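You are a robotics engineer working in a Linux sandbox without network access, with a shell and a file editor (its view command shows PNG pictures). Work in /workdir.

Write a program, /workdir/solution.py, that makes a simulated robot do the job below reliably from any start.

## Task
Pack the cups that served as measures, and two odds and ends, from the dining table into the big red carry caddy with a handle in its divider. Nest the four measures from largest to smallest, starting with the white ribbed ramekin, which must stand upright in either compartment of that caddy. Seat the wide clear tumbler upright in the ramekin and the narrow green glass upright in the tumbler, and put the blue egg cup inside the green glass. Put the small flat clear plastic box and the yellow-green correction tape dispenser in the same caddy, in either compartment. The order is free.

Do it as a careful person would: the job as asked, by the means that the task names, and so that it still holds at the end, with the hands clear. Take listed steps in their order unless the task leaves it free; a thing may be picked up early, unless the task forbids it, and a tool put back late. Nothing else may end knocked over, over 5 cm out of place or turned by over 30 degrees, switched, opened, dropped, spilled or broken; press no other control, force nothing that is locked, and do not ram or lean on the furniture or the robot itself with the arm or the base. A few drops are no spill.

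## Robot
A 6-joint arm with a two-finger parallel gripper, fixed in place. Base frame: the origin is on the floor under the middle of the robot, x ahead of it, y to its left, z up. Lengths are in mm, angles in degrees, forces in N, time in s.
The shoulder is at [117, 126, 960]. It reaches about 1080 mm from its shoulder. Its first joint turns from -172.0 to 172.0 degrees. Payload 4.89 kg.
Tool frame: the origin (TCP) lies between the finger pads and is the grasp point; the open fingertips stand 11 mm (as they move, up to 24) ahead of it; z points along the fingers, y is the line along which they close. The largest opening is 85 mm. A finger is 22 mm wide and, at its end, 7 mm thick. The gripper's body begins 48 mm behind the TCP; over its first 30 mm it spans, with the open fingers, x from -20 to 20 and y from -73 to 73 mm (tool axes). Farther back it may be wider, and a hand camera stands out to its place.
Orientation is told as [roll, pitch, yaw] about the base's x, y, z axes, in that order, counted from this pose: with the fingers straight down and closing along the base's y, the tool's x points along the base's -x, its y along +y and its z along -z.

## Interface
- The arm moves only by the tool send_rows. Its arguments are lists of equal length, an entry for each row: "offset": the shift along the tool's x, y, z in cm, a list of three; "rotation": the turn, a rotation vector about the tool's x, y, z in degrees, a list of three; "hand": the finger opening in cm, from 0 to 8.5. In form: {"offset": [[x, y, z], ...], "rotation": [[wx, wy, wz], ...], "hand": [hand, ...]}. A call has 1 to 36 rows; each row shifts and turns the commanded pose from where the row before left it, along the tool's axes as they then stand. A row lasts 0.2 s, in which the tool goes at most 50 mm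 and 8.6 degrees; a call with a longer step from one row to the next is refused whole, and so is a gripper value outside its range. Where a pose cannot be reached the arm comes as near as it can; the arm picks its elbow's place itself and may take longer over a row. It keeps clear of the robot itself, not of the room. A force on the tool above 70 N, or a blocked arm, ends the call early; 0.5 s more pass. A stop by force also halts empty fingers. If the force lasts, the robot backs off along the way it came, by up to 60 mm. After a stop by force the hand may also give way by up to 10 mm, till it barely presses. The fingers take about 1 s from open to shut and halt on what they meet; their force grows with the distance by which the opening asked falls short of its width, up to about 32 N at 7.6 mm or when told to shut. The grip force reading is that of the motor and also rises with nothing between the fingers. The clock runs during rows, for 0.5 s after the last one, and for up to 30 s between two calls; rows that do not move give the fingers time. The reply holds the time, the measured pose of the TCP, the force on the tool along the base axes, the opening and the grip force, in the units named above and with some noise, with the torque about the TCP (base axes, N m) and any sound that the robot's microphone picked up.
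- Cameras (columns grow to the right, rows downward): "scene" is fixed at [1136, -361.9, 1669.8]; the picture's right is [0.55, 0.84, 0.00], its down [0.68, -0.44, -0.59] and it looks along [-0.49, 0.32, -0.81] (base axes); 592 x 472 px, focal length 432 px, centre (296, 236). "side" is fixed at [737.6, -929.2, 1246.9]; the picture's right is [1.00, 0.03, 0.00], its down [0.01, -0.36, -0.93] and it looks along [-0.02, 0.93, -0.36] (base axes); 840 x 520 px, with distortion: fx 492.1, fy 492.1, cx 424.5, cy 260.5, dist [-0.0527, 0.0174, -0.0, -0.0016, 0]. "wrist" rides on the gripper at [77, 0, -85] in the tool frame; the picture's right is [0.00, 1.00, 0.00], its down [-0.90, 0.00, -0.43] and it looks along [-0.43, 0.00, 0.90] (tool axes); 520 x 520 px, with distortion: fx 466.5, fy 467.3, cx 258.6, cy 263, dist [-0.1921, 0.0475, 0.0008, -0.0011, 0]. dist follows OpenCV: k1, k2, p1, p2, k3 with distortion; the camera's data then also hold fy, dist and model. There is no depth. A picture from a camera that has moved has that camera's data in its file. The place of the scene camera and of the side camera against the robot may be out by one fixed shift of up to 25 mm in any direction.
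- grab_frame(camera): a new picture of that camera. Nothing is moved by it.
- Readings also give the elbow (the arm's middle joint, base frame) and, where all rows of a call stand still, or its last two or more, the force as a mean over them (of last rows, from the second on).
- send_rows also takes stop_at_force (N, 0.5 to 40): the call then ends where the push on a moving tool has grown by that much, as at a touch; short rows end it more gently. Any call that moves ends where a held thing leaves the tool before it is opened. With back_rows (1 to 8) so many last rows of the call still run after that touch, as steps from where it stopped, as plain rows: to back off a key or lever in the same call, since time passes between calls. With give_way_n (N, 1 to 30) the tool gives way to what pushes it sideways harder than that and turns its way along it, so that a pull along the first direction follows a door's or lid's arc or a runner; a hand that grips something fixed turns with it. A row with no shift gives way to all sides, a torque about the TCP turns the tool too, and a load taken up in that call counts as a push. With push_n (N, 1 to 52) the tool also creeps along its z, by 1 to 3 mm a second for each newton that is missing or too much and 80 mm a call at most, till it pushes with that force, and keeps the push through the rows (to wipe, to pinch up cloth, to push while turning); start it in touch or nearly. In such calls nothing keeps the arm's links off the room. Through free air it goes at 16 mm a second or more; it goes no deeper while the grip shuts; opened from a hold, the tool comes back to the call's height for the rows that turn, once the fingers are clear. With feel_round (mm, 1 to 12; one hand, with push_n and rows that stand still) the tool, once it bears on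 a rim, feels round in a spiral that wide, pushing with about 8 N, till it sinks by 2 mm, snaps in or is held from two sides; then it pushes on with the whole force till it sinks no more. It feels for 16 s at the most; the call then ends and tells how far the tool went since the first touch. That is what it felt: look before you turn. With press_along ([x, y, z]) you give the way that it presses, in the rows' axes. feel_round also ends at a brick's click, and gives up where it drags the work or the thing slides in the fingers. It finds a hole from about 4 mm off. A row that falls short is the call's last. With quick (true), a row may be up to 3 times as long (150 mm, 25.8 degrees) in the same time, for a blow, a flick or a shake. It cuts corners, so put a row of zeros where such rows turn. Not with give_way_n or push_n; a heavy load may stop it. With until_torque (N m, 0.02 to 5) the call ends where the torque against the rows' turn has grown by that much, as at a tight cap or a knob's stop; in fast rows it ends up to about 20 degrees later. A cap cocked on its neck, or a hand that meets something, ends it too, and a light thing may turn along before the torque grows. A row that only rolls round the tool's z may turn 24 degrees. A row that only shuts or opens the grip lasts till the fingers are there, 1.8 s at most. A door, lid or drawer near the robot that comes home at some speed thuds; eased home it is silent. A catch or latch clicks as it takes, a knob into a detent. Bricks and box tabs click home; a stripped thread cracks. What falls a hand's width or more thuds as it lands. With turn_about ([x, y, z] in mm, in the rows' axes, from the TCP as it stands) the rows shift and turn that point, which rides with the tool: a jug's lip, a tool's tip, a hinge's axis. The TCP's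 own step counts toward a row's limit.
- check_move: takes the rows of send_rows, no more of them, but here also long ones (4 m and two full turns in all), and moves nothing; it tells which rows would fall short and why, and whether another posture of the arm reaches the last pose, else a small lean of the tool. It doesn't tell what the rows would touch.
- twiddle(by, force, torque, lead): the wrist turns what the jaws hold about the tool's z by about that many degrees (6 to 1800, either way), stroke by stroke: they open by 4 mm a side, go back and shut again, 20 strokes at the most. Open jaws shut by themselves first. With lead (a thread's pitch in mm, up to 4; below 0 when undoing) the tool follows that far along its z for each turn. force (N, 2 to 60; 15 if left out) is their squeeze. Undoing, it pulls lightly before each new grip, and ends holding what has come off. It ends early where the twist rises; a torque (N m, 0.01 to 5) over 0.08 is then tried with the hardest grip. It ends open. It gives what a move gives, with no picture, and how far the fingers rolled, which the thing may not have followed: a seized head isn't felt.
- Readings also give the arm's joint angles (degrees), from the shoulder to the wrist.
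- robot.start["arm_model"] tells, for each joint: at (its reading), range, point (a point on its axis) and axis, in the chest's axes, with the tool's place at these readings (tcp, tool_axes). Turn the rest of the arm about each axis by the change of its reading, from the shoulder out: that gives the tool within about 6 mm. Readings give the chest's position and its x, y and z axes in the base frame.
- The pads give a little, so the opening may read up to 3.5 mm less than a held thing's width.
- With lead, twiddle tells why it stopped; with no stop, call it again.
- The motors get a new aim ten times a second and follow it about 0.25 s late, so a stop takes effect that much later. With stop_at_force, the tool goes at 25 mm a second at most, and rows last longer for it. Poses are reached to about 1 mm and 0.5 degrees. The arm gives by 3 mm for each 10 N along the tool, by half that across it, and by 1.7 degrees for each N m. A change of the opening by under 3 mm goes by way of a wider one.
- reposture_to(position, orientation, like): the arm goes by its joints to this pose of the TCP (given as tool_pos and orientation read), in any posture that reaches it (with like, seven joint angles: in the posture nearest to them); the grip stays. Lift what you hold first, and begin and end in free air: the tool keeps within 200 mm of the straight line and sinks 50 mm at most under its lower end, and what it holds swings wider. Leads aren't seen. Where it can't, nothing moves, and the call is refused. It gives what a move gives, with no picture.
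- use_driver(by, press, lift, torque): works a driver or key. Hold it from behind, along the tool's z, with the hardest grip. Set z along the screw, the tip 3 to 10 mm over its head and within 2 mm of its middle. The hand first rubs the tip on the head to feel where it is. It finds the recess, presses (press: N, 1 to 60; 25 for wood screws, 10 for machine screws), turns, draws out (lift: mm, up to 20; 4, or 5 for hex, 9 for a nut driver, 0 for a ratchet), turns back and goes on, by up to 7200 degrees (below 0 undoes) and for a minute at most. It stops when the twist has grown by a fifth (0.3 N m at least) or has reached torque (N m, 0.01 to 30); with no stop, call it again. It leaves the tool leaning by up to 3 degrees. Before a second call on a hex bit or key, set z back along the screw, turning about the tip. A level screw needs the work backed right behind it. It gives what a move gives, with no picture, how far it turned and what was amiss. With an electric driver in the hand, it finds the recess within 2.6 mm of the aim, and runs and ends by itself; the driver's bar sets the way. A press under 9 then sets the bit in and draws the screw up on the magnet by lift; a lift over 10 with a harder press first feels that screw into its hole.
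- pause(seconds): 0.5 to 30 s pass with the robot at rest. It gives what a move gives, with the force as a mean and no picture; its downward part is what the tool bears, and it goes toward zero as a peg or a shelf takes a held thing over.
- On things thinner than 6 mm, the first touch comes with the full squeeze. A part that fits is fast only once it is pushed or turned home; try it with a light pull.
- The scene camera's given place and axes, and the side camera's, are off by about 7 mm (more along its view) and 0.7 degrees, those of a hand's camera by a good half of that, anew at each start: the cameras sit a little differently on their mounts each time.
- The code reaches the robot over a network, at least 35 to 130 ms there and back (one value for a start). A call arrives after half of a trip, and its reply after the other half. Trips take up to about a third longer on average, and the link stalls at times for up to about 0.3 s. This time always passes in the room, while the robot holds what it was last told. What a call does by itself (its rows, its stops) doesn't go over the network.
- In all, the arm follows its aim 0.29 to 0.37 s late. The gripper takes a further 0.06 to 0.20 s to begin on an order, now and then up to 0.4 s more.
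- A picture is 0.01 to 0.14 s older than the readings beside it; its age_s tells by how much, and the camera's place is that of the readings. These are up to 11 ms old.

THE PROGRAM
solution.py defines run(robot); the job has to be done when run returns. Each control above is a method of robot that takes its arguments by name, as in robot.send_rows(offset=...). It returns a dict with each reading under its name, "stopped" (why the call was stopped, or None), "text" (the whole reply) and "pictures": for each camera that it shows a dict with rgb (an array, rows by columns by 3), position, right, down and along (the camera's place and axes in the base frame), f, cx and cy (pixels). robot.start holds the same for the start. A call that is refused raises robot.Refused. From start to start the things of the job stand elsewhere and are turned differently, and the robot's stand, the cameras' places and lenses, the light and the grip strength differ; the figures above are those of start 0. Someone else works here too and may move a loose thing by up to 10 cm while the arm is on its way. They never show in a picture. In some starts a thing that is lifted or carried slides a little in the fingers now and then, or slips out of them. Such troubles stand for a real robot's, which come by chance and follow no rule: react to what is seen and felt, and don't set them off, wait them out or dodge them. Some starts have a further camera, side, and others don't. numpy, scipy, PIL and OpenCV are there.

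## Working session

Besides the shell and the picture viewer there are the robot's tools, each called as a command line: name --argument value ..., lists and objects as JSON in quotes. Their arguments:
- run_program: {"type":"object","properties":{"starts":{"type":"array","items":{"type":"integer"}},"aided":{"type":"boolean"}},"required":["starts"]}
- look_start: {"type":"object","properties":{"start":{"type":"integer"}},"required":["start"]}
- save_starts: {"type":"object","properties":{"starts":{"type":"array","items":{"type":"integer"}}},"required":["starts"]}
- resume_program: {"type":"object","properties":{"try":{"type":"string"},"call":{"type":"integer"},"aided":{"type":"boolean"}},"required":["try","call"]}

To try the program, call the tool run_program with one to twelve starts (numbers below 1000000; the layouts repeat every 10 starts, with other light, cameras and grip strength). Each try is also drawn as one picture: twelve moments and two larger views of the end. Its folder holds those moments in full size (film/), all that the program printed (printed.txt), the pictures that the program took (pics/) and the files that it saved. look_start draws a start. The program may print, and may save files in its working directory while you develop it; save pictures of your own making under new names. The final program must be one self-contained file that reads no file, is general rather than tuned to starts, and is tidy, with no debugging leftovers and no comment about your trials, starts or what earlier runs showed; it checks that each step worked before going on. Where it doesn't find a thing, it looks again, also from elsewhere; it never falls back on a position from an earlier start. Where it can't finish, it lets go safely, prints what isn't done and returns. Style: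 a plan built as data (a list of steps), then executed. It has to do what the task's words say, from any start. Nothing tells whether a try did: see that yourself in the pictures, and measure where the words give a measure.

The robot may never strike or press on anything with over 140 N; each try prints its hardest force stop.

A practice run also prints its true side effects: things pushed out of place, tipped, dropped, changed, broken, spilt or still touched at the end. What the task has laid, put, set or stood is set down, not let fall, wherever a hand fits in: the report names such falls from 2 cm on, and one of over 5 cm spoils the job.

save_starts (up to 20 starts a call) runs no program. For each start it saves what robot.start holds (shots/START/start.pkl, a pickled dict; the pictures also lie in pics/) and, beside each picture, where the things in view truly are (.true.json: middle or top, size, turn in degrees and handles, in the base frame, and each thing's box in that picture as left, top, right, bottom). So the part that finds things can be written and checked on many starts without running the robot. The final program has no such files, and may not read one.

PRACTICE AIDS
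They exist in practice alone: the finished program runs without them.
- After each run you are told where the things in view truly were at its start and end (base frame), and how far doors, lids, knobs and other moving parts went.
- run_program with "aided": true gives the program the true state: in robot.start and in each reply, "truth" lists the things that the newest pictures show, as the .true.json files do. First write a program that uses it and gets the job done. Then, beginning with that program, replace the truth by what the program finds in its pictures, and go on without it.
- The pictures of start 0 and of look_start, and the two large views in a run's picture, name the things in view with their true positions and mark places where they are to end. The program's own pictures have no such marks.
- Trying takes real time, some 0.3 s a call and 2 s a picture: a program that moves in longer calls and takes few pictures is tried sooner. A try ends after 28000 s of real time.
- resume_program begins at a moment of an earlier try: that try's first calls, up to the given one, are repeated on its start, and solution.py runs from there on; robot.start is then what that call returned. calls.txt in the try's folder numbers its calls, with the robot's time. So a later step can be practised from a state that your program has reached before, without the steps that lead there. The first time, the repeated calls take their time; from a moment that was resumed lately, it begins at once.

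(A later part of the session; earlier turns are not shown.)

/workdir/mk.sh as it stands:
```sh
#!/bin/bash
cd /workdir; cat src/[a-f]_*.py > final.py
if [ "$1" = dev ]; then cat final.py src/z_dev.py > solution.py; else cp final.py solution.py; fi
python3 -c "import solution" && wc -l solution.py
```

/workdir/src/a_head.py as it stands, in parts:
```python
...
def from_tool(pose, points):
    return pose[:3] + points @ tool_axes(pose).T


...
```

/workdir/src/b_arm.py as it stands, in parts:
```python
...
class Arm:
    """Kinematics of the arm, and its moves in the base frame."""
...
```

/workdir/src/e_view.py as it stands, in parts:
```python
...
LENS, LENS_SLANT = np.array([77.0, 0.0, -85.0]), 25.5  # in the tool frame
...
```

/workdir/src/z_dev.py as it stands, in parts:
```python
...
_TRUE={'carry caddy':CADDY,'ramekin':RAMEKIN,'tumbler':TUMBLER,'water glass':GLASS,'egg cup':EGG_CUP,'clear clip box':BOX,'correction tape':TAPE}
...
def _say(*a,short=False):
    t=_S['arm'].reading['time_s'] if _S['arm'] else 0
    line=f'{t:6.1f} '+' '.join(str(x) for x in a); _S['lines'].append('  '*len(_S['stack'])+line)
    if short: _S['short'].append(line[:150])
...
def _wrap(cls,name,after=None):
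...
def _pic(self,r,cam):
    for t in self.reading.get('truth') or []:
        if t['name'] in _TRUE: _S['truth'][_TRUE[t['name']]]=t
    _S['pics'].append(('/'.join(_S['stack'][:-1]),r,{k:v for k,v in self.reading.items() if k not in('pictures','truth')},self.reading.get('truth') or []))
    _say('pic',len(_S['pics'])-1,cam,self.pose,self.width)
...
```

```bash
cd /workdir && cat src/b_arm.py src/c_room.py src/d_grasp.py
```

```text
# ---------------------------------------------------------------- the arm

FULL_OPENING = 85
ROW_SHIFT, ROW_TURN, ROWS_PER_CALL = 45, 8, 36


class Arm:
    """Kinematics of the arm, and its moves in the base frame."""

    def __init__(self, robot):
        self.robot = robot
        self.reading = robot.start
        self.opening = min(robot.start["gripper_width"], FULL_OPENING)
        model = robot.start["arm_model"]
        points, axes = np.array(model["point"]), np.array(model["axis"])
        side = axes[1]
        wrist = points[5] + axes[5] * ((points[6] - points[5]) @ axes[5])

        def span(a, b):
            return np.linalg.norm(np.cross(a - b, side))

        self.base = points[0] + robot.start["chest position"]
        self.upper_arm, self.forearm = span(points[3], points[1]), span(points[4], points[3])
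        self.side_offset = (wrist - points[0]) @ side
        self.wrist_link = span(wrist, points[4])
        self.hand_length = np.linalg.norm(model["tcp"] - wrist)
        self.roll_range = model["range"][6][1] - 10

    @property
    def pose(self):
        return self.unwound(np.r_[self.reading["tool_pos"], self.reading["orientation"]])

    @property
    def width(self):
        return self.reading["gripper_width"]

    def picture(self, camera):
        self.reading = self.robot.grab_frame(camera=camera)
        return self.reading["pictures"][camera]

    def bearing(self, point):
        """The way that the arm points when its wrist is over this point."""
        x, y = (np.asarray(point)[..., :2] - self.base[:2]).T
        return np.degrees(np.arctan2(y, x) - np.arcsin(np.minimum(self.side_offset / np.hypot(x, y), 1)))

    def unwound(self, pose):
        """The same pose, with its yaw counted within the last joint's range."""
        wrist = pose[:3] - tool_axes(pose)[:, 2] * self.hand_length
        return np.r_[pose[:5], wrapped(pose[5], self.bearing(wrist))]

    def posture(self, poses):
        """For each pose: the reach that is left over, and points along the wrist's links."""
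        poses = np.atleast_2d(poses)
        axes = tool_axes(poses)
        wrist = poses[:, :3] - axes[:, :, 2] * self.hand_length
        bearing = np.radians(self.bearing(wrist))
        side = np.c_[-np.sin(bearing), np.cos(bearing), 0 * bearing]
        link = unit(np.cross(axes[:, :, 2], side))
        knee = wrist - link * self.wrist_link
        forearm_end = knee - side * self.side_offset
        stretch = np.linalg.norm(forearm_end - self.base, axis=1)
        spare = np.minimum(self.upper_arm + self.forearm - stretch, stretch - 250)
        roll = np.degrees(np.arctan2((axes[:, :, 1] * link).sum(1), -(axes[:, :, 0] * link).sum(1)))
        spare = np.where(np.abs(roll) < self.roll_range, spare, -1000)
        joints = [wrist, (wrist + knee) / 2, knee, (knee + forearm_end) / 2, forearm_end]
        return spare, np.stack(joints, axis=1)

    def within_reach(self, pose, spare=10):
        """The pose, drawn in toward the robot as far as the arm's length asks."""
        inward = np.r_[unit(self.base[:2] - pose[:2]), 0, 0, 0, 0]
        poses = pose + np.arange(0, 400, 2)[:, None] * inward
        return poses[np.argmax(self.posture(poses)[0] >= spare)]

    def follow(self, poses, **options):
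        """Sends one row for each pose. Returns why the arm stopped early, or None."""
        offsets, rotations, last = [], [], self.pose
        for pose in poses:
            axes = tool_axes(last)
            shift = pose[:3] - last[:3]
            spin = Rotation.from_matrix(axes.T @ tool_axes(pose)).as_rotvec(degrees=True)
            parts = int(max(np.linalg.norm(shift) / 49, np.linalg.norm(spin) / 8.4)) + 1
            for _ in range(parts):
                offsets.append((shift @ axes / parts / 10).tolist())
                rotations.append((spin / parts).tolist())
                axes = axes @ Rotation.from_rotvec(spin / parts, degrees=True).as_matrix()
            last = pose
        for first in range(0, len(offsets), ROWS_PER_CALL):
            rows = slice(first, first + ROWS_PER_CALL)
            hand = [self.opening / 10] * len(offsets[rows])
            self.reading = self.robot.send_rows(
                offset=offsets[rows], rotation=rotations[rows], hand=hand, **options)
            if self.reading["stopped"]:
                return self.reading["stopped"]
        return None

    @staticmethod
    def line(start, goal, step):
        way = goal - start
        rows = int(max(np.linalg.norm(way[:3]) / step, np.linalg.norm(way[3:]) / ROW_TURN)) + 1
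        return [start + way * (i + 1) / rows for i in range(rows)]

    def move(self, goal, step=20):
        """A straight move through free air."""
        goal = self.unwound(goal)
        stopped = self.follow(self.line(self.pose, goal, step) + [goal])
        if stopped:
            raise Trouble(stopped)

    def travel(self, goal, height, step=ROW_SHIFT):
        """Up to the height, across, and down to the goal, drawn in wherever the reach ends."""
        start, goal = self.pose, self.unwound(goal)
        corners = [start, raised(start, max(height - start[2], 0)), raised(goal, max(height - goal[2], 0)), goal]
        poses = []
        for a, b in zip(corners, corners[1:]):
            if np.abs(a - b).max() > 1:
                poses += self.line(a, b, step) + [b]
        stopped = self.follow([self.within_reach(pose, 4) for pose in poses or [goal]])
        if stopped:
            raise Trouble(stopped)

    def settle(self, goal, within=0.7):
        """Takes out what the joints' play has left between the tool and the goal."""
        for _ in range(3):
            error = self.pose - self.unwound(goal)
            if np.abs(error[:2]).max() < within and abs(error[2]) < 2 * within and np.abs(error[3:]).max() < 1:
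                return
            self.move(goal)

    def feel_to(self, goal, force, step=5):
        """A slow straight move that ends where something is touched. Returns whether it was."""
        stopped = self.follow(self.line(self.pose, self.unwound(goal), step), stop_at_force=force)
        if stopped and "as much as was asked" not in stopped:
            raise Trouble(stopped)
        return bool(stopped)

    def set_opening(self, opening):
        self.opening = float(np.clip(opening, 0, FULL_OPENING))
        self.follow([self.pose] * 3)


# ---------------------------------------------------------------- the hand

WRIST_RADIUS = 48
PAD = Block(22, 37.5, 6.5, 5)  # a finger's pad, lying on its face


def finger_tip(opening):
    """How far the fingertips stand ahead of the TCP."""
    return np.sqrt(57**2 - (opening / 2 - 6) ** 2) - 33


def finger_outline(opening):
    """The outer side of a finger, from its tip back, as rows of half width (x), y and z."""
    y, tip = opening / 2, finger_tip(opening)
    return np.array([
        [11, y + 6.5, tip], [11, y + 12.5, tip - 7], [11, y + 13, tip - 35], [14, y + 16, tip - 38],
        [14, y + 30, tip - 46], [19, 62 + 0.12 * opening, -62 - 0.35 * opening], [19, 38, -100]])


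def finger_parts(opening):
    """The corners of the convex parts of the fingers that the hand's camera sees."""
    outer = finger_outline(opening)
    inner = np.c_[outer[:, 0], 0 * outer[:, 1] + opening / 2, outer[:, 2]]
    parts = np.vstack([outer[:3], inner[:3]]), np.vstack([outer[2:6], inner[2:5]])
    return [np.vstack([part * [x, y, 1] for x in (-1, 1)]) for part in parts for y in (-1, 1)]


def hand_points(opening):
    """Points on the fingers, the gripper's body, the box on its back and the camera."""
    outline = finger_outline(opening)
    finger = np.vstack([outline, along(outline, 12)])
    parts = [finger * [x, y, 1] for x in (-1, 0, 1) for y in (-1, 1)]
    parts += [ring(38, z)[::3] for z in range(-95, -200, -20)]
    for y in (-18, 0, 18):
        for corners in ([[-37, y, -81], [-54, y, -81], [-54, y, -126]],
                        [[38, y, -122], [66, y, -108], [66, y, -95], [88, y, -82], [97, y, -105]]):
            parts += [corners, along(corners, 12)]
    return np.vstack(parts)


def clearance(arm, poses, points, obstacles, rise):
    """For each pose: the least gap to the obstacles while the tool comes down to it by the rise."""
    spots = poses[:, None, :3] + np.einsum("nij,pj->npi", tool_axes(poses), points)
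    joints = arm.posture(poses)[1]
    gap = np.full(len(poses), np.inf)
    for thing in obstacles:
        gap = np.minimum(gap, thing.distance(joints).min(axis=1) - WRIST_RADIUS)
        for lift in np.arange(0, rise + 1, 25) if isinstance(thing.shape, Caddy) else [0]:
            gap = np.minimum(gap, thing.distance(spots + lift * UP).min(axis=1))
    return gap


# ---------------------------------------------------------------- grasps

# Where the tool goes, its openings to come in with, to hold with and to let go with, the width
# that it reads while it holds, and the thing in the tool frame.
Grasp = namedtuple("Grasp", "pose approach hold release width held")

# Where a thing may be set down: the feet and tool yaws to choose from, the things to keep clear
# of, and how far above the foot lies the rim that it has to pass.
Berth = namedtuple("Berth", "feet yaws obstacles depth")

PAD_DEPTH = {"rim": 26, "outside": 27, "inside": 15, "across": 33}  # fingertips under the top
INSIDE_SPREAD = 19  # spread much harder, the fingertips fold in
HOVER = 45
GOOD_GAP, GOOD_REACH, LEAST_GAP = 12, 30, 2


def grasp_families(thing, grip, bearing):
    """Ways to take a thing. The poses of one family all hold it alike."""
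    shape, top = thing.shape, thing.foot + thing.shape.height * UP
    yaws = bearing + np.arange(-150, 151, 15)

    def family(angles, anchors, approach, hold, release, width):
        poses = np.c_[np.broadcast_to(anchors, (len(angles), 3)), angles]
        axes = tool_axes(poses)
        poses[:, :3] -= axes[:, :, 2] * (finger_tip(width) - PAD_DEPTH[grip])
        hand = np.vstack([hand_points(approach), hand_points(width)])
        lowest = (axes[:, 2] @ hand.T).min(axis=1) + poses[:, 2]
        poses[:, 2] += np.maximum(thing.foot[2] + 5 - lowest, 0)
        held = Thing(shape, thing.foot, turn("z", poses[0, 5])).seen_from(poses[0])
        if grip == "across":  # the closing pads turn a block flat against them
            middle, axes = held.middle * [1, 0, 1], tool_axes([0, 0, 0, 0, poses[0, 4], 0]).T
            held = Thing(shape, middle - axes[:, 2] * shape.height / 2, axes)
        return Grasp(poses, approach, hold, release, width, held)

    if grip == "rim":
        lean = np.degrees(np.arctan2(shape.rim - shape.foot, shape.height))
        across = turn("z", yaws)[:, :, 1] * (shape.rim - shape.wall / 2)
        return [family([(side * lean, pitch, yaw) for yaw in yaws], top - side * across, 30, 0, 20, shape.wall + 1)
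                for side in (1, -1) for pitch in (0, -5, -10)]
    if grip == "outside":
        width = 2 * shape.rim - 1
        return [family([(0, pitch, yaw) for yaw in yaws], top, FULL_OPENING, 0, min(width + 12, FULL_OPENING), width)
                for pitch in range(0, -41, -5)]
    if grip == "inside":
        return [family([(0, 0, yaw) for yaw in yaws], top, 3, INSIDE_SPREAD, 3, INSIDE_SPREAD)]
    families = []
    for flip, pitch, roll in product((0, 180), range(-40, 41, 5), range(-36, 37, 6)):
        room = 20 + shape.height * np.sin(np.radians(abs(roll)))
        angles = [(roll, pitch, thing.yaw + flip)]
        anchor = top - (UP + tool_axes([0, 0, 0, *angles[0]])[:, 2]) * shape.height / 2
        families.append(family(angles, anchor, min(shape.width + room, FULL_OPENING), 0, shape.width + 12, shape.width))
    return families


def upright_poses(held, feet, yaws):
    """Tool poses that stand the held thing upright at each of the feet, with each of the yaws."""
    x, y, z = FINGERS_DOWN @ held.axes[:, 2]
    roll, pitch = np.degrees([np.arctan2(y, z), -np.arcsin(x)])
    poses = np.array([[*foot, roll, pitch, yaw] for foot in feet for yaw in yaws])
    poses[:, :3] -= tool_axes(poses) @ held.foot
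    return poses


def merits(arm, poses, points, obstacles, rise=0):
    """How good each pose is, from its gap to the obstacles and its spare reach. Below 0 is unfit."""
    spare = np.minimum(arm.posture(poses)[0], arm.posture(raised(poses, rise + HOVER))[0]) - 4
    merit = np.minimum(spare / GOOD_REACH, 1)
    reached = merit > 0
    if reached.any():
        gap = clearance(arm, poses[reached], points, obstacles, rise) - LEAST_GAP
        merit[reached] = np.minimum(merit[reached], gap / GOOD_GAP)
    return merit


def best_landing(arm, grasp, berth):
    """The merit and the tool's pose of the best way to set the held thing down in the berth."""
    poses = upright_poses(grasp.held, berth.feet, berth.yaws)
    points = np.vstack([hand_points(grasp.release), grasp.held.hull()[::2]])
    merit = merits(arm, poses, points, berth.obstacles, berth.depth)
    best = np.argmax(merit + arm.posture(poses)[0] / 5000)
    return merit[best], poses[best]


def best_grasp(arm, thing, grip, obstacles, berth):
    """The most upright grasp with room around it, if possible one that fits into the berth as well."""
    bearing, options = arm.bearing(thing.foot), []
    for family in grasp_families(thing, grip, bearing):
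        merit = merits(arm, family.pose, hand_points(family.approach), obstacles)
        best = np.argmax(merit - abs(wrapped(family.pose[:, 5] - bearing - 45)) / 1000)
        roll, pitch = abs(family.pose[best, 3:5])
        if merit[best] >= 0:
            options.append((merit[best] - roll / 50 - pitch / 100, family._replace(pose=family.pose[best])))
    if not options:
        raise Trouble("the hand has no room or no reach to take it")

    def worth(option):
        landing = best_landing(arm, option[1], berth)[0]
        return option[0] + (landing if landing >= 0 else -10)

    return max(sorted(options, key=lambda option: -option[0])[:10], key=worth)[1]
```

```bash
cd /workdir && cat src/e_view.py
```

```text
# ---------------------------------------------------------------- pictures


def edge_field(rgb, shown):
    """Three layers: the edges as vectors of doubled angle and length up to 1, and what is shown."""
    smooth = cv2.GaussianBlur(np.sqrt(rgb + 2), (0, 0), 0.8)
    dx, dy = (cv2.Sobel(smooth, cv2.CV_32F, *order) for order in ((1, 0), (0, 1)))
    tensor = np.dstack([(dx * dx - dy * dy).sum(2), 2 * (dx * dy).sum(2), (dx * dx + dy * dy).sum(2)])
    tensor = cv2.GaussianBlur(tensor, (0, 0), 0.8)
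    strength = np.sqrt(tensor[..., 2:]) + 1e-3
    shown = cv2.erode(shown, np.ones((5, 5), np.uint8))
    grain = np.percentile(strength[shown > 0], 30) if shown.any() else 1
    edges = tensor[..., :2] / (strength * (strength + 3 * grain))
    return np.dstack([edges * shown[..., None], shown]).astype(np.float32)


def doubled(ways):
    """Directions of lines as they appear in an edge field."""
    x, y = np.moveaxis(unit(ways[..., :2]), -1, 0)
    return np.stack([y * y - x * x, -2 * x * y], axis=-1)


class View:
    """A picture with its camera, less the parts that the hidden sets of points cover."""

    def __init__(self, picture, hidden=()):
        self.position = np.array(picture["position"])
        self.axes = np.array([picture["right"], picture["down"], picture["along"]]).T
        self.focal = np.array([picture["f"], picture.get("fy", picture["f"])])
        self.centre = np.array([picture["cx"], picture["cy"]])
        self.distortion = picture.get("dist", np.zeros(5))
        self.rgb = picture["rgb"] + np.float32(2)
        self.shown = np.ones(self.rgb.shape[:2], np.uint8)
        for points in hidden:
            self.shown &= 1 - cv2.dilate(self.cover(points), np.ones((7, 7), np.uint8))
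        self.fields = {}

    def project(self, points):
        """Pixels of points; those well out of sight land far off the picture."""
        local = (points - self.position) @ self.axes
        depth = np.maximum(local[..., 2], 1)
        x, y = local[..., 0] / depth, local[..., 1] / depth
        k1, k2, p1, p2, k3 = self.distortion
        r2 = np.minimum(x * x + y * y, 1.5)
        radial = 1 + r2 * (k1 + r2 * (k2 + r2 * k3))
        bent = np.stack([x * radial + 2 * p1 * x * y + p2 * (r2 + 2 * x * x),
                         y * radial + 2 * p2 * x * y + p1 * (r2 + 2 * y * y)], axis=-1)
        return np.clip(bent * self.focal + self.centre, -2e4, 2e4).astype(np.float32)

    def cover(self, points):
        """Mask of the pixels that the points' hull covers."""
        mask = np.zeros_like(self.shown)
        cv2.fillConvexPoly(mask, cv2.convexHull(self.project(points).round().astype(np.int32)), 1)
        return mask

    def silhouette(self, points):
        """The closed line through those of the points that bound their hull in this picture."""
        corners = cv2.convexHull(self.project(points), returnPoints=False).ravel()
        return points[np.r_[corners, corners[0]]]

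    def edges(self, blur=0):
        """The edge field, blurred by about that many pixels."""
        level = 2 ** int(np.log2(blur)) if blur >= 1 else 0
        if level not in self.fields:
            self.fields[level] = (cv2.GaussianBlur(self.edges(), (0, 0), level) if level else
                                  edge_field(self.rgb, self.shown))
        return self.fields[level]

    def laid_on(self, grid, colour):
        """The edge field of the picture as it lies on a grid of points, and where it has the colour."""
        pixels = self.project(grid)
        rgb = cv2.remap(cv2.GaussianBlur(self.rgb, (0, 0), 0.7), pixels, None, cv2.INTER_LINEAR)
        edges = edge_field(rgb, cv2.remap(self.shown, pixels, None, cv2.INTER_NEAREST))
        return np.dstack([edges, edges[..., 2] * colour.test(*cv2.split(rgb))])

    def support(self, points, tangents, blur=0):
        """For rows of points: how much edge runs along each one's tangent, and whether it is shown."""
        pixels = self.project(points)
        ways = doubled(self.project(points + tangents) - pixels)
        blur *= self.focal[0] / np.linalg.norm(points[0].mean(axis=0) - self.position)
        found = cv2.remap(self.edges(blur), pixels, None, cv2.INTER_LINEAR)
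        return np.array([(found[..., :2] * ways).sum(axis=2), found[..., 2]])


# ---------------------------------------------------------------- matching shapes to pictures

# Ways in which a fit may move a thing: a shift and a rotation vector in one row.
SHIFT_X, SHIFT_Y, SHIFT_Z, TIP_X, TIP_Y, SPIN = np.eye(6)
SHIFTS = [SHIFT_X, SHIFT_Y, SHIFT_Z]
CLEARLY, FAINTLY = 0.38, 0.25  # scores

# The score is the mean edge along a thing's lines, lengthwise or crosswise, whichever is less.
# Shown tells in how many whole pictures' worth it is in sight; colour is 1 where it just has enough.
Match = namedtuple("Match", "score shown colour")


def edge_samples(lines):
    """Points on the lines, and the lines' directions there."""
    spacing = max(2, max(np.ptp(line, axis=0).max() for line in lines) / 40)
    chains = [along(line, spacing) for line in lines]
    return (np.vstack([(chain[1:] + chain[:-1]) / 2 for chain in chains]),
            np.vstack([unit(np.diff(chain, axis=0)) for chain in chains]))


def edges_shown(thing, view):
    """The lines of a thing and its silhouette, in its own frame."""
    return thing.shape.edges() + [thing.to_own(view.silhouette(thing.hull()))]


def pad_edges(hand, view):
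    """The edges of the open fingers' pads, in the tool frame."""
    face = loop(PAD.length, PAD.width, PAD.bevel, 0)[:, [0, 2, 1]]
    face += [0, FULL_OPENING / 2, finger_tip(FULL_OPENING) - PAD.width / 2]
    inner, outer = face[np.r_[-2:21]], face[np.r_[-2:8]] + [0, PAD.height, 0]
    return [line * [1, y, 1] for line in (inner, outer) for y in (-1, 1)]


def on_the_level(shape):
    """The ways in which a thing can be moved while it stands."""
    return [SHIFT_X, SHIFT_Y] if isinstance(shape, Cup) else [SHIFT_X, SHIFT_Y, SPIN]


def fit(thing, views, freedom, step, edges=edges_shown):
    """Moves a thing, in ever smaller steps, to where its edges meet those of the pictures."""
    moves = np.array(list(product((0, -1, 1), repeat=len(freedom)))) @ np.array(freedom)
    size = np.linalg.norm(thing.hull() - thing.middle, axis=1).mean()
    while step > 0.15:
        samples = [edge_samples(edges(thing, view)) for view in views]
        for _ in range(6):
            spins = Rotation.from_rotvec(moves[:, 3:] * step / size).as_matrix()
            feet = thing.middle + moves[:, :3] * step + spins @ (thing.foot - thing.middle)
            turned = (spins @ thing.axes).transpose(0, 2, 1)
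            edge, shown = sum(view.support(feet[:, None] + points @ turned, tangents @ turned, 0.7 * step).mean(axis=2)
                              for view, (points, tangents) in zip(views, samples))
            best = np.argmax(edge / (shown + 0.1))
            thing = Thing(thing.shape, feet[best], turned[best].T)
            if best == 0:
                break
        step /= 2
    return thing


def match(thing, views):
    """How well the pictures show a thing at its place."""
    sums, pixels = np.zeros((2, 2)), []
    for view in views:
        points, tangents = edge_samples(edges_shown(thing, view))
        lengthwise = abs(tangents[:, 0]) > abs(tangents[:, 1])
        support = view.support(thing.to_world(points)[None], tangents[None] @ thing.axes.T)[:, 0]
        sums += [support[:, part].mean(axis=1) for part in (lengthwise, ~lengthwise)]
        pixels.append(view.rgb[view.cover(thing.hull()) & view.shown > 0])
    edge, shown = sums.T
    coloured = thing.shape.colour.test(*np.vstack(pixels).T)
    share = coloured.sum() / max(len(coloured), 1)
    return Match(min(edge / (shown + 0.1)), shown.mean(), share / thing.shape.colour.share)


def candidates(shape, views, centre, radius, count=5):
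    """Where around the centre, standing at its height, the pictures show the shape's top edge best."""
    points, tangents = edge_samples([shape.outline()])
    size = apart(points, [0, 0]).max()
    pixel = max(2, size / 50)
    half = int(size / pixel) + 2
    steps = np.arange(-radius - size, radius + size, pixel)
    grid = centre + np.dstack(np.broadcast_arrays(steps, steps[:, None], points[0, 2]))
    *layers, coloured = cv2.split(sum(view.laid_on(grid, shape.colour) for view in views))
    best, best_yaw = np.zeros((2, *grid.shape[:2]))
    for yaw in [0] if isinstance(shape, Cup) else np.arange(0, 180, np.degrees(2.5 * pixel / size)):
        axes = turn("z", yaw)
        columns, rows, _ = ((points @ axes.T / pixel).round().astype(int) + half).T
        ways = doubled(tangents @ axes.T)
        kernel = np.zeros((2 * half + 1, 2 * half + 1, 3), np.float32)
        np.add.at(kernel, (rows, columns), np.c_[ways - ways.mean(axis=0), np.ones(len(rows))] / len(rows))
        a, b, shown = (cv2.filter2D(layer, -1, part, borderType=cv2.BORDER_CONSTANT)
                       for layer, part in zip(layers, cv2.split(kernel)))
        score = (a + b) / (shown + 1)
        best_yaw[score > best] = yaw
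        best = np.maximum(best, score)
    window = (2 * half, 2 * half)
    best *= cv2.blur(coloured, window) > cv2.blur(layers[2], window) * shape.colour.share / 3
    peaks = np.argwhere((best == cv2.dilate(best, np.ones((15, 15)))) & (best > 0.08) & (apart(grid, centre) < radius))
    peaks = sorted(map(tuple, peaks), key=lambda peak: -best[peak])[:count]
    return [Thing(shape, np.r_[grid[peak][:2], centre[2]], turn("z", best_yaw[peak])) for peak in peaks]


def search(shapes, views, centre, radius, others=()):
    """The thing of one of these shapes that shows best around the centre, apart from the others."""
    best_score, best = CLEARLY, None
    for shape in shapes:
        for guess in candidates(shape, views, centre, radius):
            thing = fit(guess, views, on_the_level(shape), 3)
            score, shown, colour = match(thing, views)
            alone = all(other.distance(thing.foot + 10 * UP) > 5 for other in others)
            if score > best_score and shown > min(1.7, 0.7 * len(views)) and colour >= 1 and alone:
                best_score, best = score, thing
    return best


# ---------------------------------------------------------------- the hand's camera

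Shot = namedtuple("Shot", "picture pose opening")
LENS, LENS_SLANT = np.array([77.0, 0.0, -85.0]), 25.5  # in the tool frame


class Eye:
    """The hand's camera, and by how much it sits otherwise than it is said to."""

    def __init__(self, arm):
        self.arm = arm
        self.shift, self.spin = np.zeros(3), AXES

    def shoot(self):
        return Shot(self.arm.picture("wrist"), self.arm.pose, self.arm.width)

    def view(self, shot):
        axes, tcp = tool_axes(shot.pose), shot.pose[:3]
        spin = axes @ self.spin @ axes.T
        camera = {way: spin @ shot.picture[way] for way in ("right", "down", "along")}
        camera["position"] = tcp + spin @ (shot.picture["position"] + axes @ self.shift - tcp)
        return View({**shot.picture, **camera}, [from_tool(shot.pose, part) for part in finger_parts(shot.opening)])

    def viewpoint(self, target, yaw, slant, height):
        """A pose at that height from which the camera sees the target that far off the plumb line."""
        pose = np.array([0, 0, height, 0, (LENS_SLANT - slant) / 2, yaw])
        lens = from_tool(pose, LENS)
        back = turn("z", yaw)[:, 0] * (lens[2] - target[2]) * np.tan(np.radians(slant))
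        pose[:2] = (target - back - lens)[:2]
        return self.arm.within_reach(pose)

    def learn_shift(self, shots):
        """From where the open fingers stand in the pictures."""
        pose = shots[0].pose
        views = [View({**shots[0].picture, "rgb": shot.picture["rgb"]}) for shot in shots]
        hand = fit(Thing(PAD, pose[:3], tool_axes(pose)), views, SHIFTS, 4, pad_edges)
        self.shift = -hand.seen_from(pose).foot

    def learn_spin(self, shots, cups):
        """From how the pictures disagree on where the cups are."""
        sightings = []
        for shot in shots:
            view = self.view(shot)
            for index, cup in enumerate(cups):
                seen = fit(cup, [view], SHIFTS, 3)
                score, shown, _ = match(seen, [view])
                if score > 0.45 and shown > 0.9:
                    ray = unit(seen.top - view.position)
                    weight = AXES - 0.9 * np.outer(ray, ray)
                    sightings.append((index, shot.pose, seen.seen_from(shot.pose).top, weight))

        def misfit(values):
            spin, tops = Rotation.from_rotvec(values[:3], degrees=True), values[3:].reshape(-1, 3)
            return np.concatenate([values[:3]] + [weight @ (from_tool(pose, spin.apply(top)) - tops[index])
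                                                  for index, pose, top, weight in sightings])

        guess = np.concatenate([np.zeros(3)] + [cup.top for cup in cups])
        values = least_squares(misfit, guess, loss="soft_l1", f_scale=0.5).x
        self.spin = Rotation.from_rotvec(values[:3], degrees=True).as_matrix() @ self.spin
```

```bash
cd /workdir && cat src/f_job.py src/z_dev.py
```

```text
# ---------------------------------------------------------------- the job

DINING_TABLE = 760  # the usual height, a first guess until the table is measured
SAFE, FAR = 250, 380  # heights over the table: clear of all that stands on it, and for an overview
ATTEMPTS = 6
EMPTY = 3  # with less between them, the fingers hold nothing
TOUCH, BUMP = 3, 5  # forces: to set a thing down with, and to stop at on the way
INSIDE_DROP = 35  # the knuckles meet the glass's rim when the egg cup is this far from its floor


class Packer:
    """Finds the things and carries out the steps of the plan."""

    def __init__(self, robot):
        self.arm = Arm(robot)
        self.eye = Eye(self.arm)
        self.table = DINING_TABLE
        self.things = {}  # name: the thing as last seen or left
        self.vacated = []  # places on the table from which a thing has been taken
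        self.grasp = None  # the grasp in use

    # ---- looking

    def look(self, target, yaw, slant, height):
        self.arm.opening = FULL_OPENING
        self.arm.travel(self.eye.viewpoint(target, yaw, slant, self.table + height), self.table + SAFE)
        return self.eye.shoot()

    def look_round(self, spot):
        """Three shots of a spot on the table, beginning on the side where the hand is."""
        spot, bearing = np.r_[spot[:2], self.table + 40], self.arm.bearing(spot)
        side = 1 if self.arm.pose[5] > bearing else -1
        return [self.look(spot, bearing + side * yaw, slant, FAR) for yaw, slant in ((70, 22), (0, 15), (-70, 22))]

    def views(self, shots):
        return [self.eye.view(shot) for shot in shots]

    def others(self, *names):
        return [thing for name, thing in self.things.items() if name not in names]

    def hints(self, names):
        """Where the scene camera seems to show these things. It is good for a rough place only."""
        scene = [View(self.arm.picture("scene"))]
        caddy = self.things.get(CADDY)
        centre = np.r_[caddy.foot[:2] if caddy else self.arm.base[:2] + [450, 0], self.table]
        found = [search(SHAPES[name], scene, centre, 650 if caddy else 800) for name in names]
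        return [thing.foot for thing in found if thing]

    def spots(self, name):
        """Where to look for a thing: where it was, where it seems to be, then all over the reach."""
        if name in self.things:
            yield self.things[name].foot
        yield from self.hints([name])
        ahead = self.arm.bearing(self.things[CADDY].foot) if CADDY in self.things else 0
        for offset in (0, -30, 30, -60, 60):
            yield self.arm.base + turn("z", ahead + offset)[:, 0] * 750

    def notice(self, names, shots, spot):
        """Searches the shots for these things. Returns the names of those that they show."""
        views, found = self.views(shots), {}
        for name in names:
            thing = search(SHAPES[name], views, np.r_[spot[:2], self.table], 350, [*self.others(*names), *found.values()])
            if thing:
                found[name] = thing
        self.things.update(found)
        return found.keys()

    def seek(self, name):
        """Looks at one spot after the other until the thing is found. Returns the shots that show it."""
        for spot in self.spots(name):
            shots = self.look_round(spot)
            if not self.eye.shift.any():
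                self.eye.learn_shift(shots)
            if self.notice([name], shots, spot):
                return shots
        raise Lost(f"the {name} is nowhere to be seen")

    def measure_table(self, shots, step):
        caddy = self.things[CADDY]
        self.things[CADDY] = fit(caddy, self.views(shots), on_the_level(caddy.shape) + [SHIFT_Z], step)
        self.table = self.things[CADDY].foot[2]

    def survey(self, names):
        """Finds the caddy, the table's height and the things, and learns how the camera sits."""
        hints = self.hints(names)
        shots = self.seek(CADDY)
        self.measure_table(shots, 8)
        spot = np.median(hints or [self.things[CADDY].foot], axis=0)
        shots += self.look_round(spot)
        self.eye.learn_shift(shots)
        self.notice(names, shots, spot)
        self.eye.learn_spin(shots, [thing for thing in self.things.values() if isinstance(thing.shape, Cup)])
        self.measure_table(shots, 4)
        self.notice(names, shots, spot)

    def sight(self, name):
        """Looks closely at where a thing should be. Returns whether it is there."""
        thing, caddy = self.things[name], self.things[CADDY]
        packed, yaw = caddy.shape.contains(*caddy.to_own(thing.foot)), self.arm.bearing(thing.foot)
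        if packed:  # along the compartment, so that no wall hides it
            yaw += wrapped(2 * (caddy.yaw - yaw)) / 2
        views = self.views([self.look(thing.top, yaw, slant, SAFE) for slant in (5, 22)])
        if packed:
            self.things[CADDY] = fit(caddy, views, on_the_level(caddy.shape), 1)
        seen = fit(thing, views, on_the_level(thing.shape) + [SHIFT_Z] * packed, 4)
        score, _, colour = match(seen, views)
        there = score > FAINTLY if packed else score > CLEARLY and colour >= 1
        if there:
            self.things[name] = seen
        return there

    def locate(self, name):
        for _ in range(3):
            if name in self.things and self.sight(name):
                return
            self.seek(name)
        raise Lost(f"the {name} cannot be made out from close by")

    def check_load(self):
        """Measures how the thing sits in the fingers, in which it may have slid or swung."""
        grasp, pose = self.grasp, self.arm.pose
        if self.arm.width < max(grasp.width / 2, EMPTY):
            raise Trouble("it is not in the fingers")
        views, expected = self.views([self.eye.shoot()]), grasp.held.carried_by(pose)
        forward, closing, outward = tool_axes(pose).T
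        freedom = [np.r_[forward, 0, 0, 0], np.r_[outward, 0, 0, 0], np.r_[0, 0, 0, closing]]
        fits = [fit(replace(expected, foot=expected.foot - slide * UP), views, freedom, 2) for slide in (0, 7, 14, 21)]
        seen = max(fits, key=lambda thing: match(thing, views).score)
        score, _, colour = match(seen, views)
        if score > FAINTLY and colour >= 1:
            self.grasp = grasp._replace(held=seen.seen_from(pose))
        elif grasp.hold:  # spread fingers read the same with and without a load
            raise Trouble("it is not on the fingers")

    # ---- where things belong

    def in_place(self, step):
        thing, host = self.things[step.name], self.things[step.into]
        x, y, z = host.to_own(thing.foot)
        if step.into == CADDY:
            return host.shape.contains(x, y, z) and abs(z - host.shape.floor) < 12
        return np.hypot(x, y) < host.shape.rim - thing.shape.foot and abs(z - host.shape.floor) < 10

    def berth(self, step):
        """The nest goes into the corner nearest to the robot, the odds and ends wherever there is room."""
        thing, host = self.things[step.name], self.things[step.into]
        shape, yaws = host.shape, self.things[CADDY].yaw + np.arange(0, 360, 10)
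        obstacles, floor = self.others(step.name), shape.floor + INSIDE_DROP * (step.grip == "inside")
        if step.into != CADDY:
            feet = [host.foot + floor * UP]
            obstacles = [other for other in obstacles if other is self.things[CADDY] or apart(other.foot, host.foot) > 20]
        elif isinstance(thing.shape, Cup):
            corners = host.to_world([(x, y, floor) for x in (-80, 80) for y in (-shape.lane, shape.lane)])
            feet = [min(corners, key=lambda foot: 2 * apart(foot, self.arm.base) + apart(foot, thing.foot))]
        else:
            lanes = [side * (shape.lane + offset) for side in (-1, 1) for offset in (-3, 0)]
            feet = host.to_world([(x, y, floor) for x in range(-100, 101, 20) for y in lanes])
            yaws = host.yaw + np.array([80, 90, 100, -80, -90, -100])
        return Berth(feet, yaws, obstacles, shape.height - floor)

    def stopover(self, name):
        """Free places on the table, where a thing can be set down and taken afresh."""
        return Berth(self.vacated, np.arange(0, 360, 15), self.others(name), 0)

    # ---- moving things

    def approach(self, name, grasp):
        """Brings the fingers over the thing and looks once more. Returns the grasp, set right."""
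        arm, thing = self.arm, self.things[name]
        arm.opening = grasp.approach
        arm.travel(arm.within_reach(raised(grasp.pose, self.table + SAFE - grasp.pose[2])), self.table + SAFE)
        arm.travel(raised(grasp.pose, HOVER), 0, step=25)
        views = self.views([self.eye.shoot()])
        seen = fit(thing, views, on_the_level(thing.shape), 2)
        if match(seen, views).score < CLEARLY or apart(seen.foot, thing.foot) > 5:
            raise Trouble("it is no longer where it was")
        self.things[name] = seen
        return grasp._replace(pose=grasp.pose + np.r_[seen.foot - thing.foot, 0, 0, 0])

    def pick(self, name, grasp):
        arm, caddy, foot = self.arm, self.things[CADDY], self.things[name].foot
        arm.settle(raised(grasp.pose, HOVER))
        if arm.feel_to(grasp.pose, BUMP, step=8):
            if arm.pose[2] > grasp.pose[2] + 6:
                raise Trouble("the fingers met something on their way down")
            arm.move(raised(arm.pose, 2))
        self.grasp = grasp
        arm.set_opening(grasp.hold)
        if not grasp.width / 2 < arm.width < grasp.width + 15:
            raise Trouble("the fingers did not close on it")
        arm.move(raised(arm.pose, 40), step=10)
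        arm.travel(self.carrying(arm.pose), 0, step=30)
        self.check_load()
        if not caddy.shape.contains(*caddy.to_own(foot)):
            self.vacated.append(foot)

    def carrying(self, pose):
        """The pose, raised until the held thing clears all that stands on the table."""
        return raised(pose, self.table + SAFE - self.grasp.held.carried_by(pose).foot[2])

    def carry(self, pose):
        above = self.carrying(pose)
        self.arm.travel(above, above[2], step=30)

    def put(self, name, pose, depth):
        """Lowers the held thing by touch, corrected from a last look over the rim, and lets go."""
        arm, foot = self.arm, self.grasp.held.carried_by(pose).foot
        self.carry(pose)
        for leeway in (12, 30):  # a thing that has slid since the look touches down early
            if arm.feel_to(raised(pose, depth + 30), BUMP, step=15):
                raise Trouble("something is in the way")
            self.check_load()
            pose = upright_poses(self.grasp.held, [foot], [pose[5]])[0]
            arm.settle(raised(pose, depth + 20))
            if not arm.feel_to(raised(pose, -12), TOUCH, step=4):
                raise Trouble("there is nothing to set it on")
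            if arm.pose[2] < pose[2] + leeway:
                break
            arm.move(raised(pose, depth + 35))
        else:
            raise Trouble("it does not go all the way down")
        self.things[name] = self.grasp.held.carried_by(pose)
        self.things[name].foot[2] -= INSIDE_DROP * bool(self.grasp.hold and depth)
        self.release()

    def release(self):
        self.arm.set_opening(self.grasp.release)
        self.grasp = None
        self.withdraw()

    def withdraw(self):
        """Straight up, with the fingers as they are."""
        arm = self.arm
        rise = self.table + SAFE - arm.pose[2]
        if rise > 0:
            arm.travel(raised(arm.pose, min(rise, 60)), 0, step=15)
            arm.travel(arm.pose, self.table + SAFE, step=30)

    def let_go(self):
        """After trouble: sets back what the fingers still hold, and brings the hand clear."""
        arm, grasp = self.arm, self.grasp
        if grasp and arm.width > EMPTY:
            try:
                if apart(arm.pose, grasp.pose) > 15:
                    self.carry(grasp.pose)
                arm.feel_to(raised(grasp.pose, -2), TOUCH)
            except Trouble:
                arm.feel_to(raised(arm.pose, self.table - arm.pose[2]), TOUCH)
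            if arm.width > EMPTY:
                arm.set_opening(grasp.release)
        self.grasp = None
        self.withdraw()

    def move_thing(self, step):
        """Takes a thing to its berth or, where the grasp does not fit in there, nearer on the table."""
        berth = self.berth(step)
        grasp = best_grasp(self.arm, self.things[step.name], step.grip, self.others(step.name), berth)
        self.pick(step.name, self.approach(step.name, grasp))
        merit, pose = best_landing(self.arm, self.grasp, berth)
        if merit < 0 and self.vacated:
            berth = self.stopover(step.name)
            merit, pose = best_landing(self.arm, self.grasp, berth)
        if merit < 0:
            raise Trouble("there is no room to set it down")
        self.put(step.name, pose, berth.depth)

    def carry_out(self, step):
        """Returns None once the thing is seen in its place, else what stands against it."""
        reason = "it does not stay in its place"
        for attempt in range(ATTEMPTS + 1):
            try:
                self.locate(step.name)
                if self.in_place(step):
                    return None
                if attempt < ATTEMPTS:
                    self.move_thing(step)
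            except Lost as lost:
                return str(lost)
            except Trouble as trouble:
                reason = str(trouble)
                self.let_go()
        return reason


def run(robot):
    packer = Packer(robot)
    undone = {step.name: "not begun" for step in PLAN}
    try:
        packer.survey([step.name for step in PLAN])
        for step in PLAN + PLAN:  # the second time round catches up and checks what can still be seen
            covered = any(other.into == step.name and other.name not in undone for other in PLAN)
            if step.into in undone:
                undone[step.name] = f"the {step.into} is not in its place"
            elif not covered:
                undone[step.name] = packer.carry_out(step)
                if undone[step.name] is None:
                    del undone[step.name]
    except (Trouble, robot.Refused) as trouble:
        print(f"Stopped: {trouble}")
        with suppress(Trouble, robot.Refused):
            packer.let_go()
    for step in PLAN:
        if step.name in undone:
            print(f"Not done: the {step.name} into the {step.into} ({undone[step.name]})")


# ================================================================ development log
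import pickle, sys, time, traceback
np.set_printoptions(linewidth=200, suppress=True, precision=1)
_TRUE={'carry caddy':CADDY,'ramekin':RAMEKIN,'tumbler':TUMBLER,'water glass':GLASS,'egg cup':EGG_CUP,'clear clip box':BOX,'correction tape':TAPE}
_run=run; _S={'truth':{},'stack':[],'pics':[],'lines':[],'arm':None,'short':[]}
def _say(*a,short=False):
    t=_S['arm'].reading['time_s'] if _S['arm'] else 0
    line=f'{t:6.1f} '+' '.join(str(x) for x in a); _S['lines'].append('  '*len(_S['stack'])+line)
    if short: _S['short'].append(line[:150])
def _err(name,thing):
    t=_S['truth'].get(name)
    return '' if not t or thing is None else f"err{thing.middle-t['centre']} tilt{t['tilt']}"
def _wrap(cls,name,after=None):
    f=getattr(cls,name)
    def g(self,*a,**k):
        _S['stack'].append(name+(':'+str(getattr(a[0],'name',a[0])) if a and isinstance(a[0],(str,Step)) else ''))
        try:
            r=f(self,*a,**k)
            if after: after(self,r,*a)
            return r
        except Trouble as e:
            if not getattr(e,'said',0): e.said=1; _say('TROUBLE',_S['stack'][:1],_S['stack'][-1],str(e)[:90],_S['arm'].pose,_S['arm'].width,short=True)
            raise
        finally: _S['stack'].pop()
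    setattr(cls,name,g)
_match=match
def match(thing,views):
    m=_match(thing,views); _S['m']=m
    if _S['stack'] and _S['stack'][-1].split(':')[0] in('sight','approach','check_load'): _say('   match',f'{m.score:.2f}/{m.shown:.1f}/c{m.colour:.1f}',thing.foot,f'tilt {thing.tilt:.1f}')
    return m
_search=search
def search(shapes,views,*a):
    t=_search(shapes,views,*a); n=[k for k,v in SHAPES.items() if v is shapes][0]
    _say('search',n,len(views),None if t is None else (t.foot,round(float(t.yaw)),t.shape.height,np.round(_match(t,views),2).tolist(),_err(n,t))); return t
_bl=best_landing
def best_landing(arm,grasp,berth):
    r=_bl(arm,grasp,berth)
    if _S['stack'][-1].startswith('move_thing') and _S.get('picked'): _say('landing',round(r[0],2),r[1],short=r[0]<0)
    return r
def _pic(self,r,cam):
    for t in self.reading.get('truth') or []:
        if t['name'] in _TRUE: _S['truth'][_TRUE[t['name']]]=t
    _S['pics'].append(('/'.join(_S['stack'][:-1]),r,{k:v for k,v in self.reading.items() if k not in('pictures','truth')},self.reading.get('truth') or []))
    _say('pic',len(_S['pics'])-1,cam,self.pose,self.width)
_wrap(Arm,'picture',_pic)
_wrap(Arm,'feel_to',lambda s,r,g,*a:_say('feel',r,'left',s.pose-s.unwound(g)))
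_wrap(Arm,'set_opening',lambda s,r,o:_say('opening',o,s.width,s.reading['finger_force']))
_wrap(Packer,'survey',lambda s,r,*a:(_say('survey table',round(s.table,1),s.eye.shift,Rotation.from_matrix(s.eye.spin).as_rotvec(degrees=True)*10,'missing',[n for n in SHAPES if n not in s.things],short=True),[_say(n,t.foot,_err(n,t)) for n,t in s.things.items()]))
_wrap(Packer,'seek',lambda s,r,n:_say('seek',n,s.things[n].foot,short=n!=CADDY))
_wrap(Packer,'sight',lambda s,r,n:_say('sight',n,r,f"{_S['m'].score:.2f}",s.things[n].foot,_err(n,s.things[n]),'caddy',s.things[CADDY].foot,_err(CADDY,s.things[CADDY]),short=not r))
def _cl(s,r):
    n=_S['stack'][0].split(':')[1]; h=s.grasp.held; w=h.carried_by(s.arm.pose); _say('load',n,'mid',h.middle,f'tilt {w.tilt:.1f}',_err(n,w))
_wrap(Packer,'check_load',_cl)
_wrap(Packer,'approach',lambda s,r,n,g:(_S.update(picked=0),_say('grasp',r.pose,'shift',r.pose[:3]-g.pose[:3],'mid',g.held.middle,_err(n,s.things[n]))))
_wrap(Packer,'pick',lambda s,r,*a:_S.update(picked=1))
_wrap(Packer,'put',lambda s,r,*a:_S.update(picked=0))
_wrap(Packer,'let_go',lambda s,r:_S.update(picked=0)); _wrap(Packer,'move_thing')
_wrap(Packer,'carry_out',lambda s,r,st:_say('RESULT',st.name,r,short=r is not None))
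_init=Packer.__init__
def _i(self,robot): _init(self,robot); _S['arm']=self.arm; _S['packer']=self
Packer.__init__=_i
def run(robot):
    for k in('truth','stack','pics','lines','short'): _S[k].clear()
    try: _run(robot)
    except Exception: _say(traceback.format_exc()); print(traceback.format_exc()[-700:])
    finally:
        _say('end',short=True); print('\n'.join(_S['short'][-12:])); open('log.txt','w').write('\n'.join(_S['lines'])+'\n')
        e=_S['packer'].eye; pickle.dump((e.shift,e.spin,_S['pics']),open('log.pkl','wb'))
```

run_program --starts '[0]' --aided true

```text
start 0: the program crashed; ended at 0 s after 1 calls; force stops 0; side effects: none; picture: runs/010_start0/film.png
truly, at the start (base frame, mm): ramekin middle [621.0, -180.0, 795.0], turned 179.0 degrees; carry caddy middle [741.0, 50.0, 876.0], turned 0.0 degrees; tumbler middle [760.0, -200.0, 816.0], turned 180.0 degrees; water glass middle [937.0, -361.0, 835.0], turned 154.0 degrees; egg cup middle [650.0, -320.0, 801.0], turned 180.0 degrees; clear clip box middle [635.0, -437.0, 781.0], turned -175.0 degrees; correction tape middle [809.0, -370.0, 792.0], turned -32.0 degrees
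truly, at the end (base frame, mm): ramekin middle [621.0, -180.0, 795.0], turned 179.0 degrees; carry caddy middle [741.0, 50.0, 876.0], turned 0.0 degrees; tumbler middle [760.0, -200.0, 816.0], turned 180.0 degrees; water glass middle [937.0, -361.0, 835.0], turned 154.0 degrees; egg cup middle [650.0, -320.0, 801.0], turned 180.0 degrees; clear clip box middle [635.0, -437.0, 781.0], turned -175.0 degrees; correction tape middle [809.0, -370.0, 792.0], turned -32.0 degrees
Traceback (most recent call last):
  File "solution.py", line 1182, in run
    try: _run(robot)
         ~~~~^^^^^^^
  File "solution.py", line 1101, in run
    packer.survey([step.name for step in PLAN])
    ~~~~~~~~~~~~~^^^^^^^^^^^^^^^^^^^^^^^^^^^^^^
  File "solution.py", line 1136, in g
    r=f(self,*a,**k)
  File "solution.py", line 897, in survey
    hints = self.hints(names)
  File "solution.py", line 855, in hints
    scene = [View(self.arm.picture("scene"))]
                  ~~~~~~~~~~~~~~~~^^^^^^^^^
  File "solution.py", line 1137, in g
    if after: after(self,r,*a)
              ~~~~~^^^^^^^^^^^
  File "solution.py", line 1162, in _pic
    _say('pic',len(_S['pics'])-1,cam,self.pose,self.width)
                                     ^^^^^^^^^
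  File "solution.py", line 290, in pose
    return self.unwound(np.r_[self.reading["tool_pos"], self.reading["orientation"]])
                              ~~~~~~~~~~~~^^^^^^^^^^^^
KeyError: 'tool_pos'

During handling of the above exception, another exception occurred:

Traceback (most recent call last):
  File "solution.py", line 1183, in run
    except Exception: _say(traceback.format_exc()); print(traceback.format_exc()[-700:])
                      ~~~~^^^^^^^^^^^^^^^^^^^^^^^^
  File "solution.py", line 1125, in _say
    t=_S['arm'].reading['time_s'] if _S['arm'] else 0
      ~~~~~~~~~~~~~~~~~^^^^^^^^^^
KeyError: 'time_s'

During handling of the above exception, another exception occurred:

Traceback (most recent call last):
  File "solution.py", line 1185, in run
    _say('end',short=True); print('\n'.join(_S['short'][-12:])); open('log.txt','w').write('\n'.join(_S['lines'])+'\n')
    ~~~~^^^^^^^^^^^^^^^^^^
  File "solution.py", line 1125, in _say
    t=_S['arm'].reading['time_s'] if _S['arm'] else 0
      ~~~~~~~~~~~~~~~~~^^^^^^^^^^
KeyError: 'time_s'
```

```bash
cd /workdir && python3 - <<'E'
import re
p='src/b_arm.py'; s=open(p).read()
s=s.replace('''        self.reading = self.robot.grab_frame(camera=camera)
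        return self.reading["pictures"][camera]
''','''        return self.robot.grab_frame(camera=camera)["pictures"][camera]
''')
open(p,'w').write(s)
p='src/z_dev.py'; s=open(p).read()
s=s.replace('''def _pic(self,r,cam):
    for t in self.reading.get('truth') or []:
        if t['name'] in _TRUE: _S['truth'][_TRUE[t['name']]]=t
    _S['pics'].append(('/'.join(_S['stack'][:-1]),r,{k:v for k,v in self.reading.items() if k not in('pictures','truth')},self.reading.get('truth') or []))
    _say('pic',len(_S['pics'])-1,cam,self.pose,self.width)
_wrap(Arm,'picture',_pic)
''','''def _pic(self,cam):
    rep=self.robot.grab_frame(camera=cam); r=rep['pictures'][cam]
    for t in rep.get('truth') or []:
        if t['name'] in _TRUE: _S['truth'][_TRUE[t['name']]]=t
    _S['pics'].append(('/'.join(_S['stack']),r,{k:v for k,v in self.reading.items() if k not in('pictures','truth')},rep.get('truth') or []))
    _say('pic',len(_S['pics'])-1,cam,self.pose,self.width,'lag',np.round(np.array(r['position'])-from_tool(self.pose,LENS),1) if cam=='wrist' else '')
    return r
Arm.picture=_pic
''')
open(p,'w').write(s)
E
./mk.sh dev
```

```text
1187 solution.py
```

run_program --starts '[0]' --aided true

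```text
start 0: the program ran to its end; ended at 555 s after 257 calls; force stops 0; side effects: none; picture: runs/011_start0/film.png
truly, at the start (base frame, mm): ramekin middle [621.0, -180.0, 795.0], turned 179.0 degrees; carry caddy middle [741.0, 50.0, 876.0], turned 0.0 degrees; tumbler middle [760.0, -200.0, 816.0], turned 180.0 degrees; water glass middle [937.0, -361.0, 835.0], turned 154.0 degrees; egg cup middle [650.0, -320.0, 801.0], turned 180.0 degrees; clear clip box middle [635.0, -437.0, 781.0], turned -175.0 degrees; correction tape middle [809.0, -370.0, 792.0], turned -32.0 degrees
truly, at the end (base frame, mm): ramekin middle [659.0, -9.0, 798.0], turned -115.0 degrees; carry caddy middle [740.0, 50.0, 876.0], turned 0.0 degrees; tumbler middle [661.0, -8.0, 829.0], turned -89.0 degrees; water glass middle [662.0, -7.0, 860.0], turned -100.0 degrees; egg cup middle [665.0, -7.0, 835.0], turned 92.0 degrees; clear clip box middle [681.0, 109.0, 785.0], turned 90.0 degrees; correction tape middle [760.0, 109.0, 797.0], turned -90.0 degrees; large envelope middle [829.0, 335.0, 848.0], turned -124.0 degrees; envelope middle [792.0, 334.0, 818.0], turned -115.0 degrees; large envelope middle [801.0, 337.0, 823.0], turned -131.0 degrees; envelope middle [830.0, 357.0, 866.0], turned -76.0 degrees; envelope middle [846.0, 344.0, 852.0], turned -111.0 degrees; envelope middle [841.0, 359.0, 869.0], turned -110.0 degrees; large envelope middle [798.0, 319.0, 795.0], turned -80.0 degrees; envelope middle [818.0, 341.0, 828.0], turned -126.0 degrees; envelope middle [830.0, 320.0, 808.0], turned -112.0 degrees
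  32.5 survey table 769.8 [-0.2  0.7 -0.8] [-4.4  1.4  4.5] missing ['green glass']
 157.6 seek green glass [ 937.3 -361.9  769.8]
 240.5 TROUBLE ['carry_out:egg cup'] put:egg cup there is nothing to set it on [663.1  -3.5 910.7   0.   -0.8 -90. ] 18.7
 300.6 TROUBLE ['carry_out:egg cup'] put:egg cup there is nothing to set it on [ 665.3   -3.   910.1   -0.1   -1.4 -109.9] 19.3
 362.5 TROUBLE ['carry_out:egg cup'] put:egg cup there is nothing to set it on [ 668.8    2.9  912.9    0.    -2.  -110.1] 18.4
 555.1 end
```

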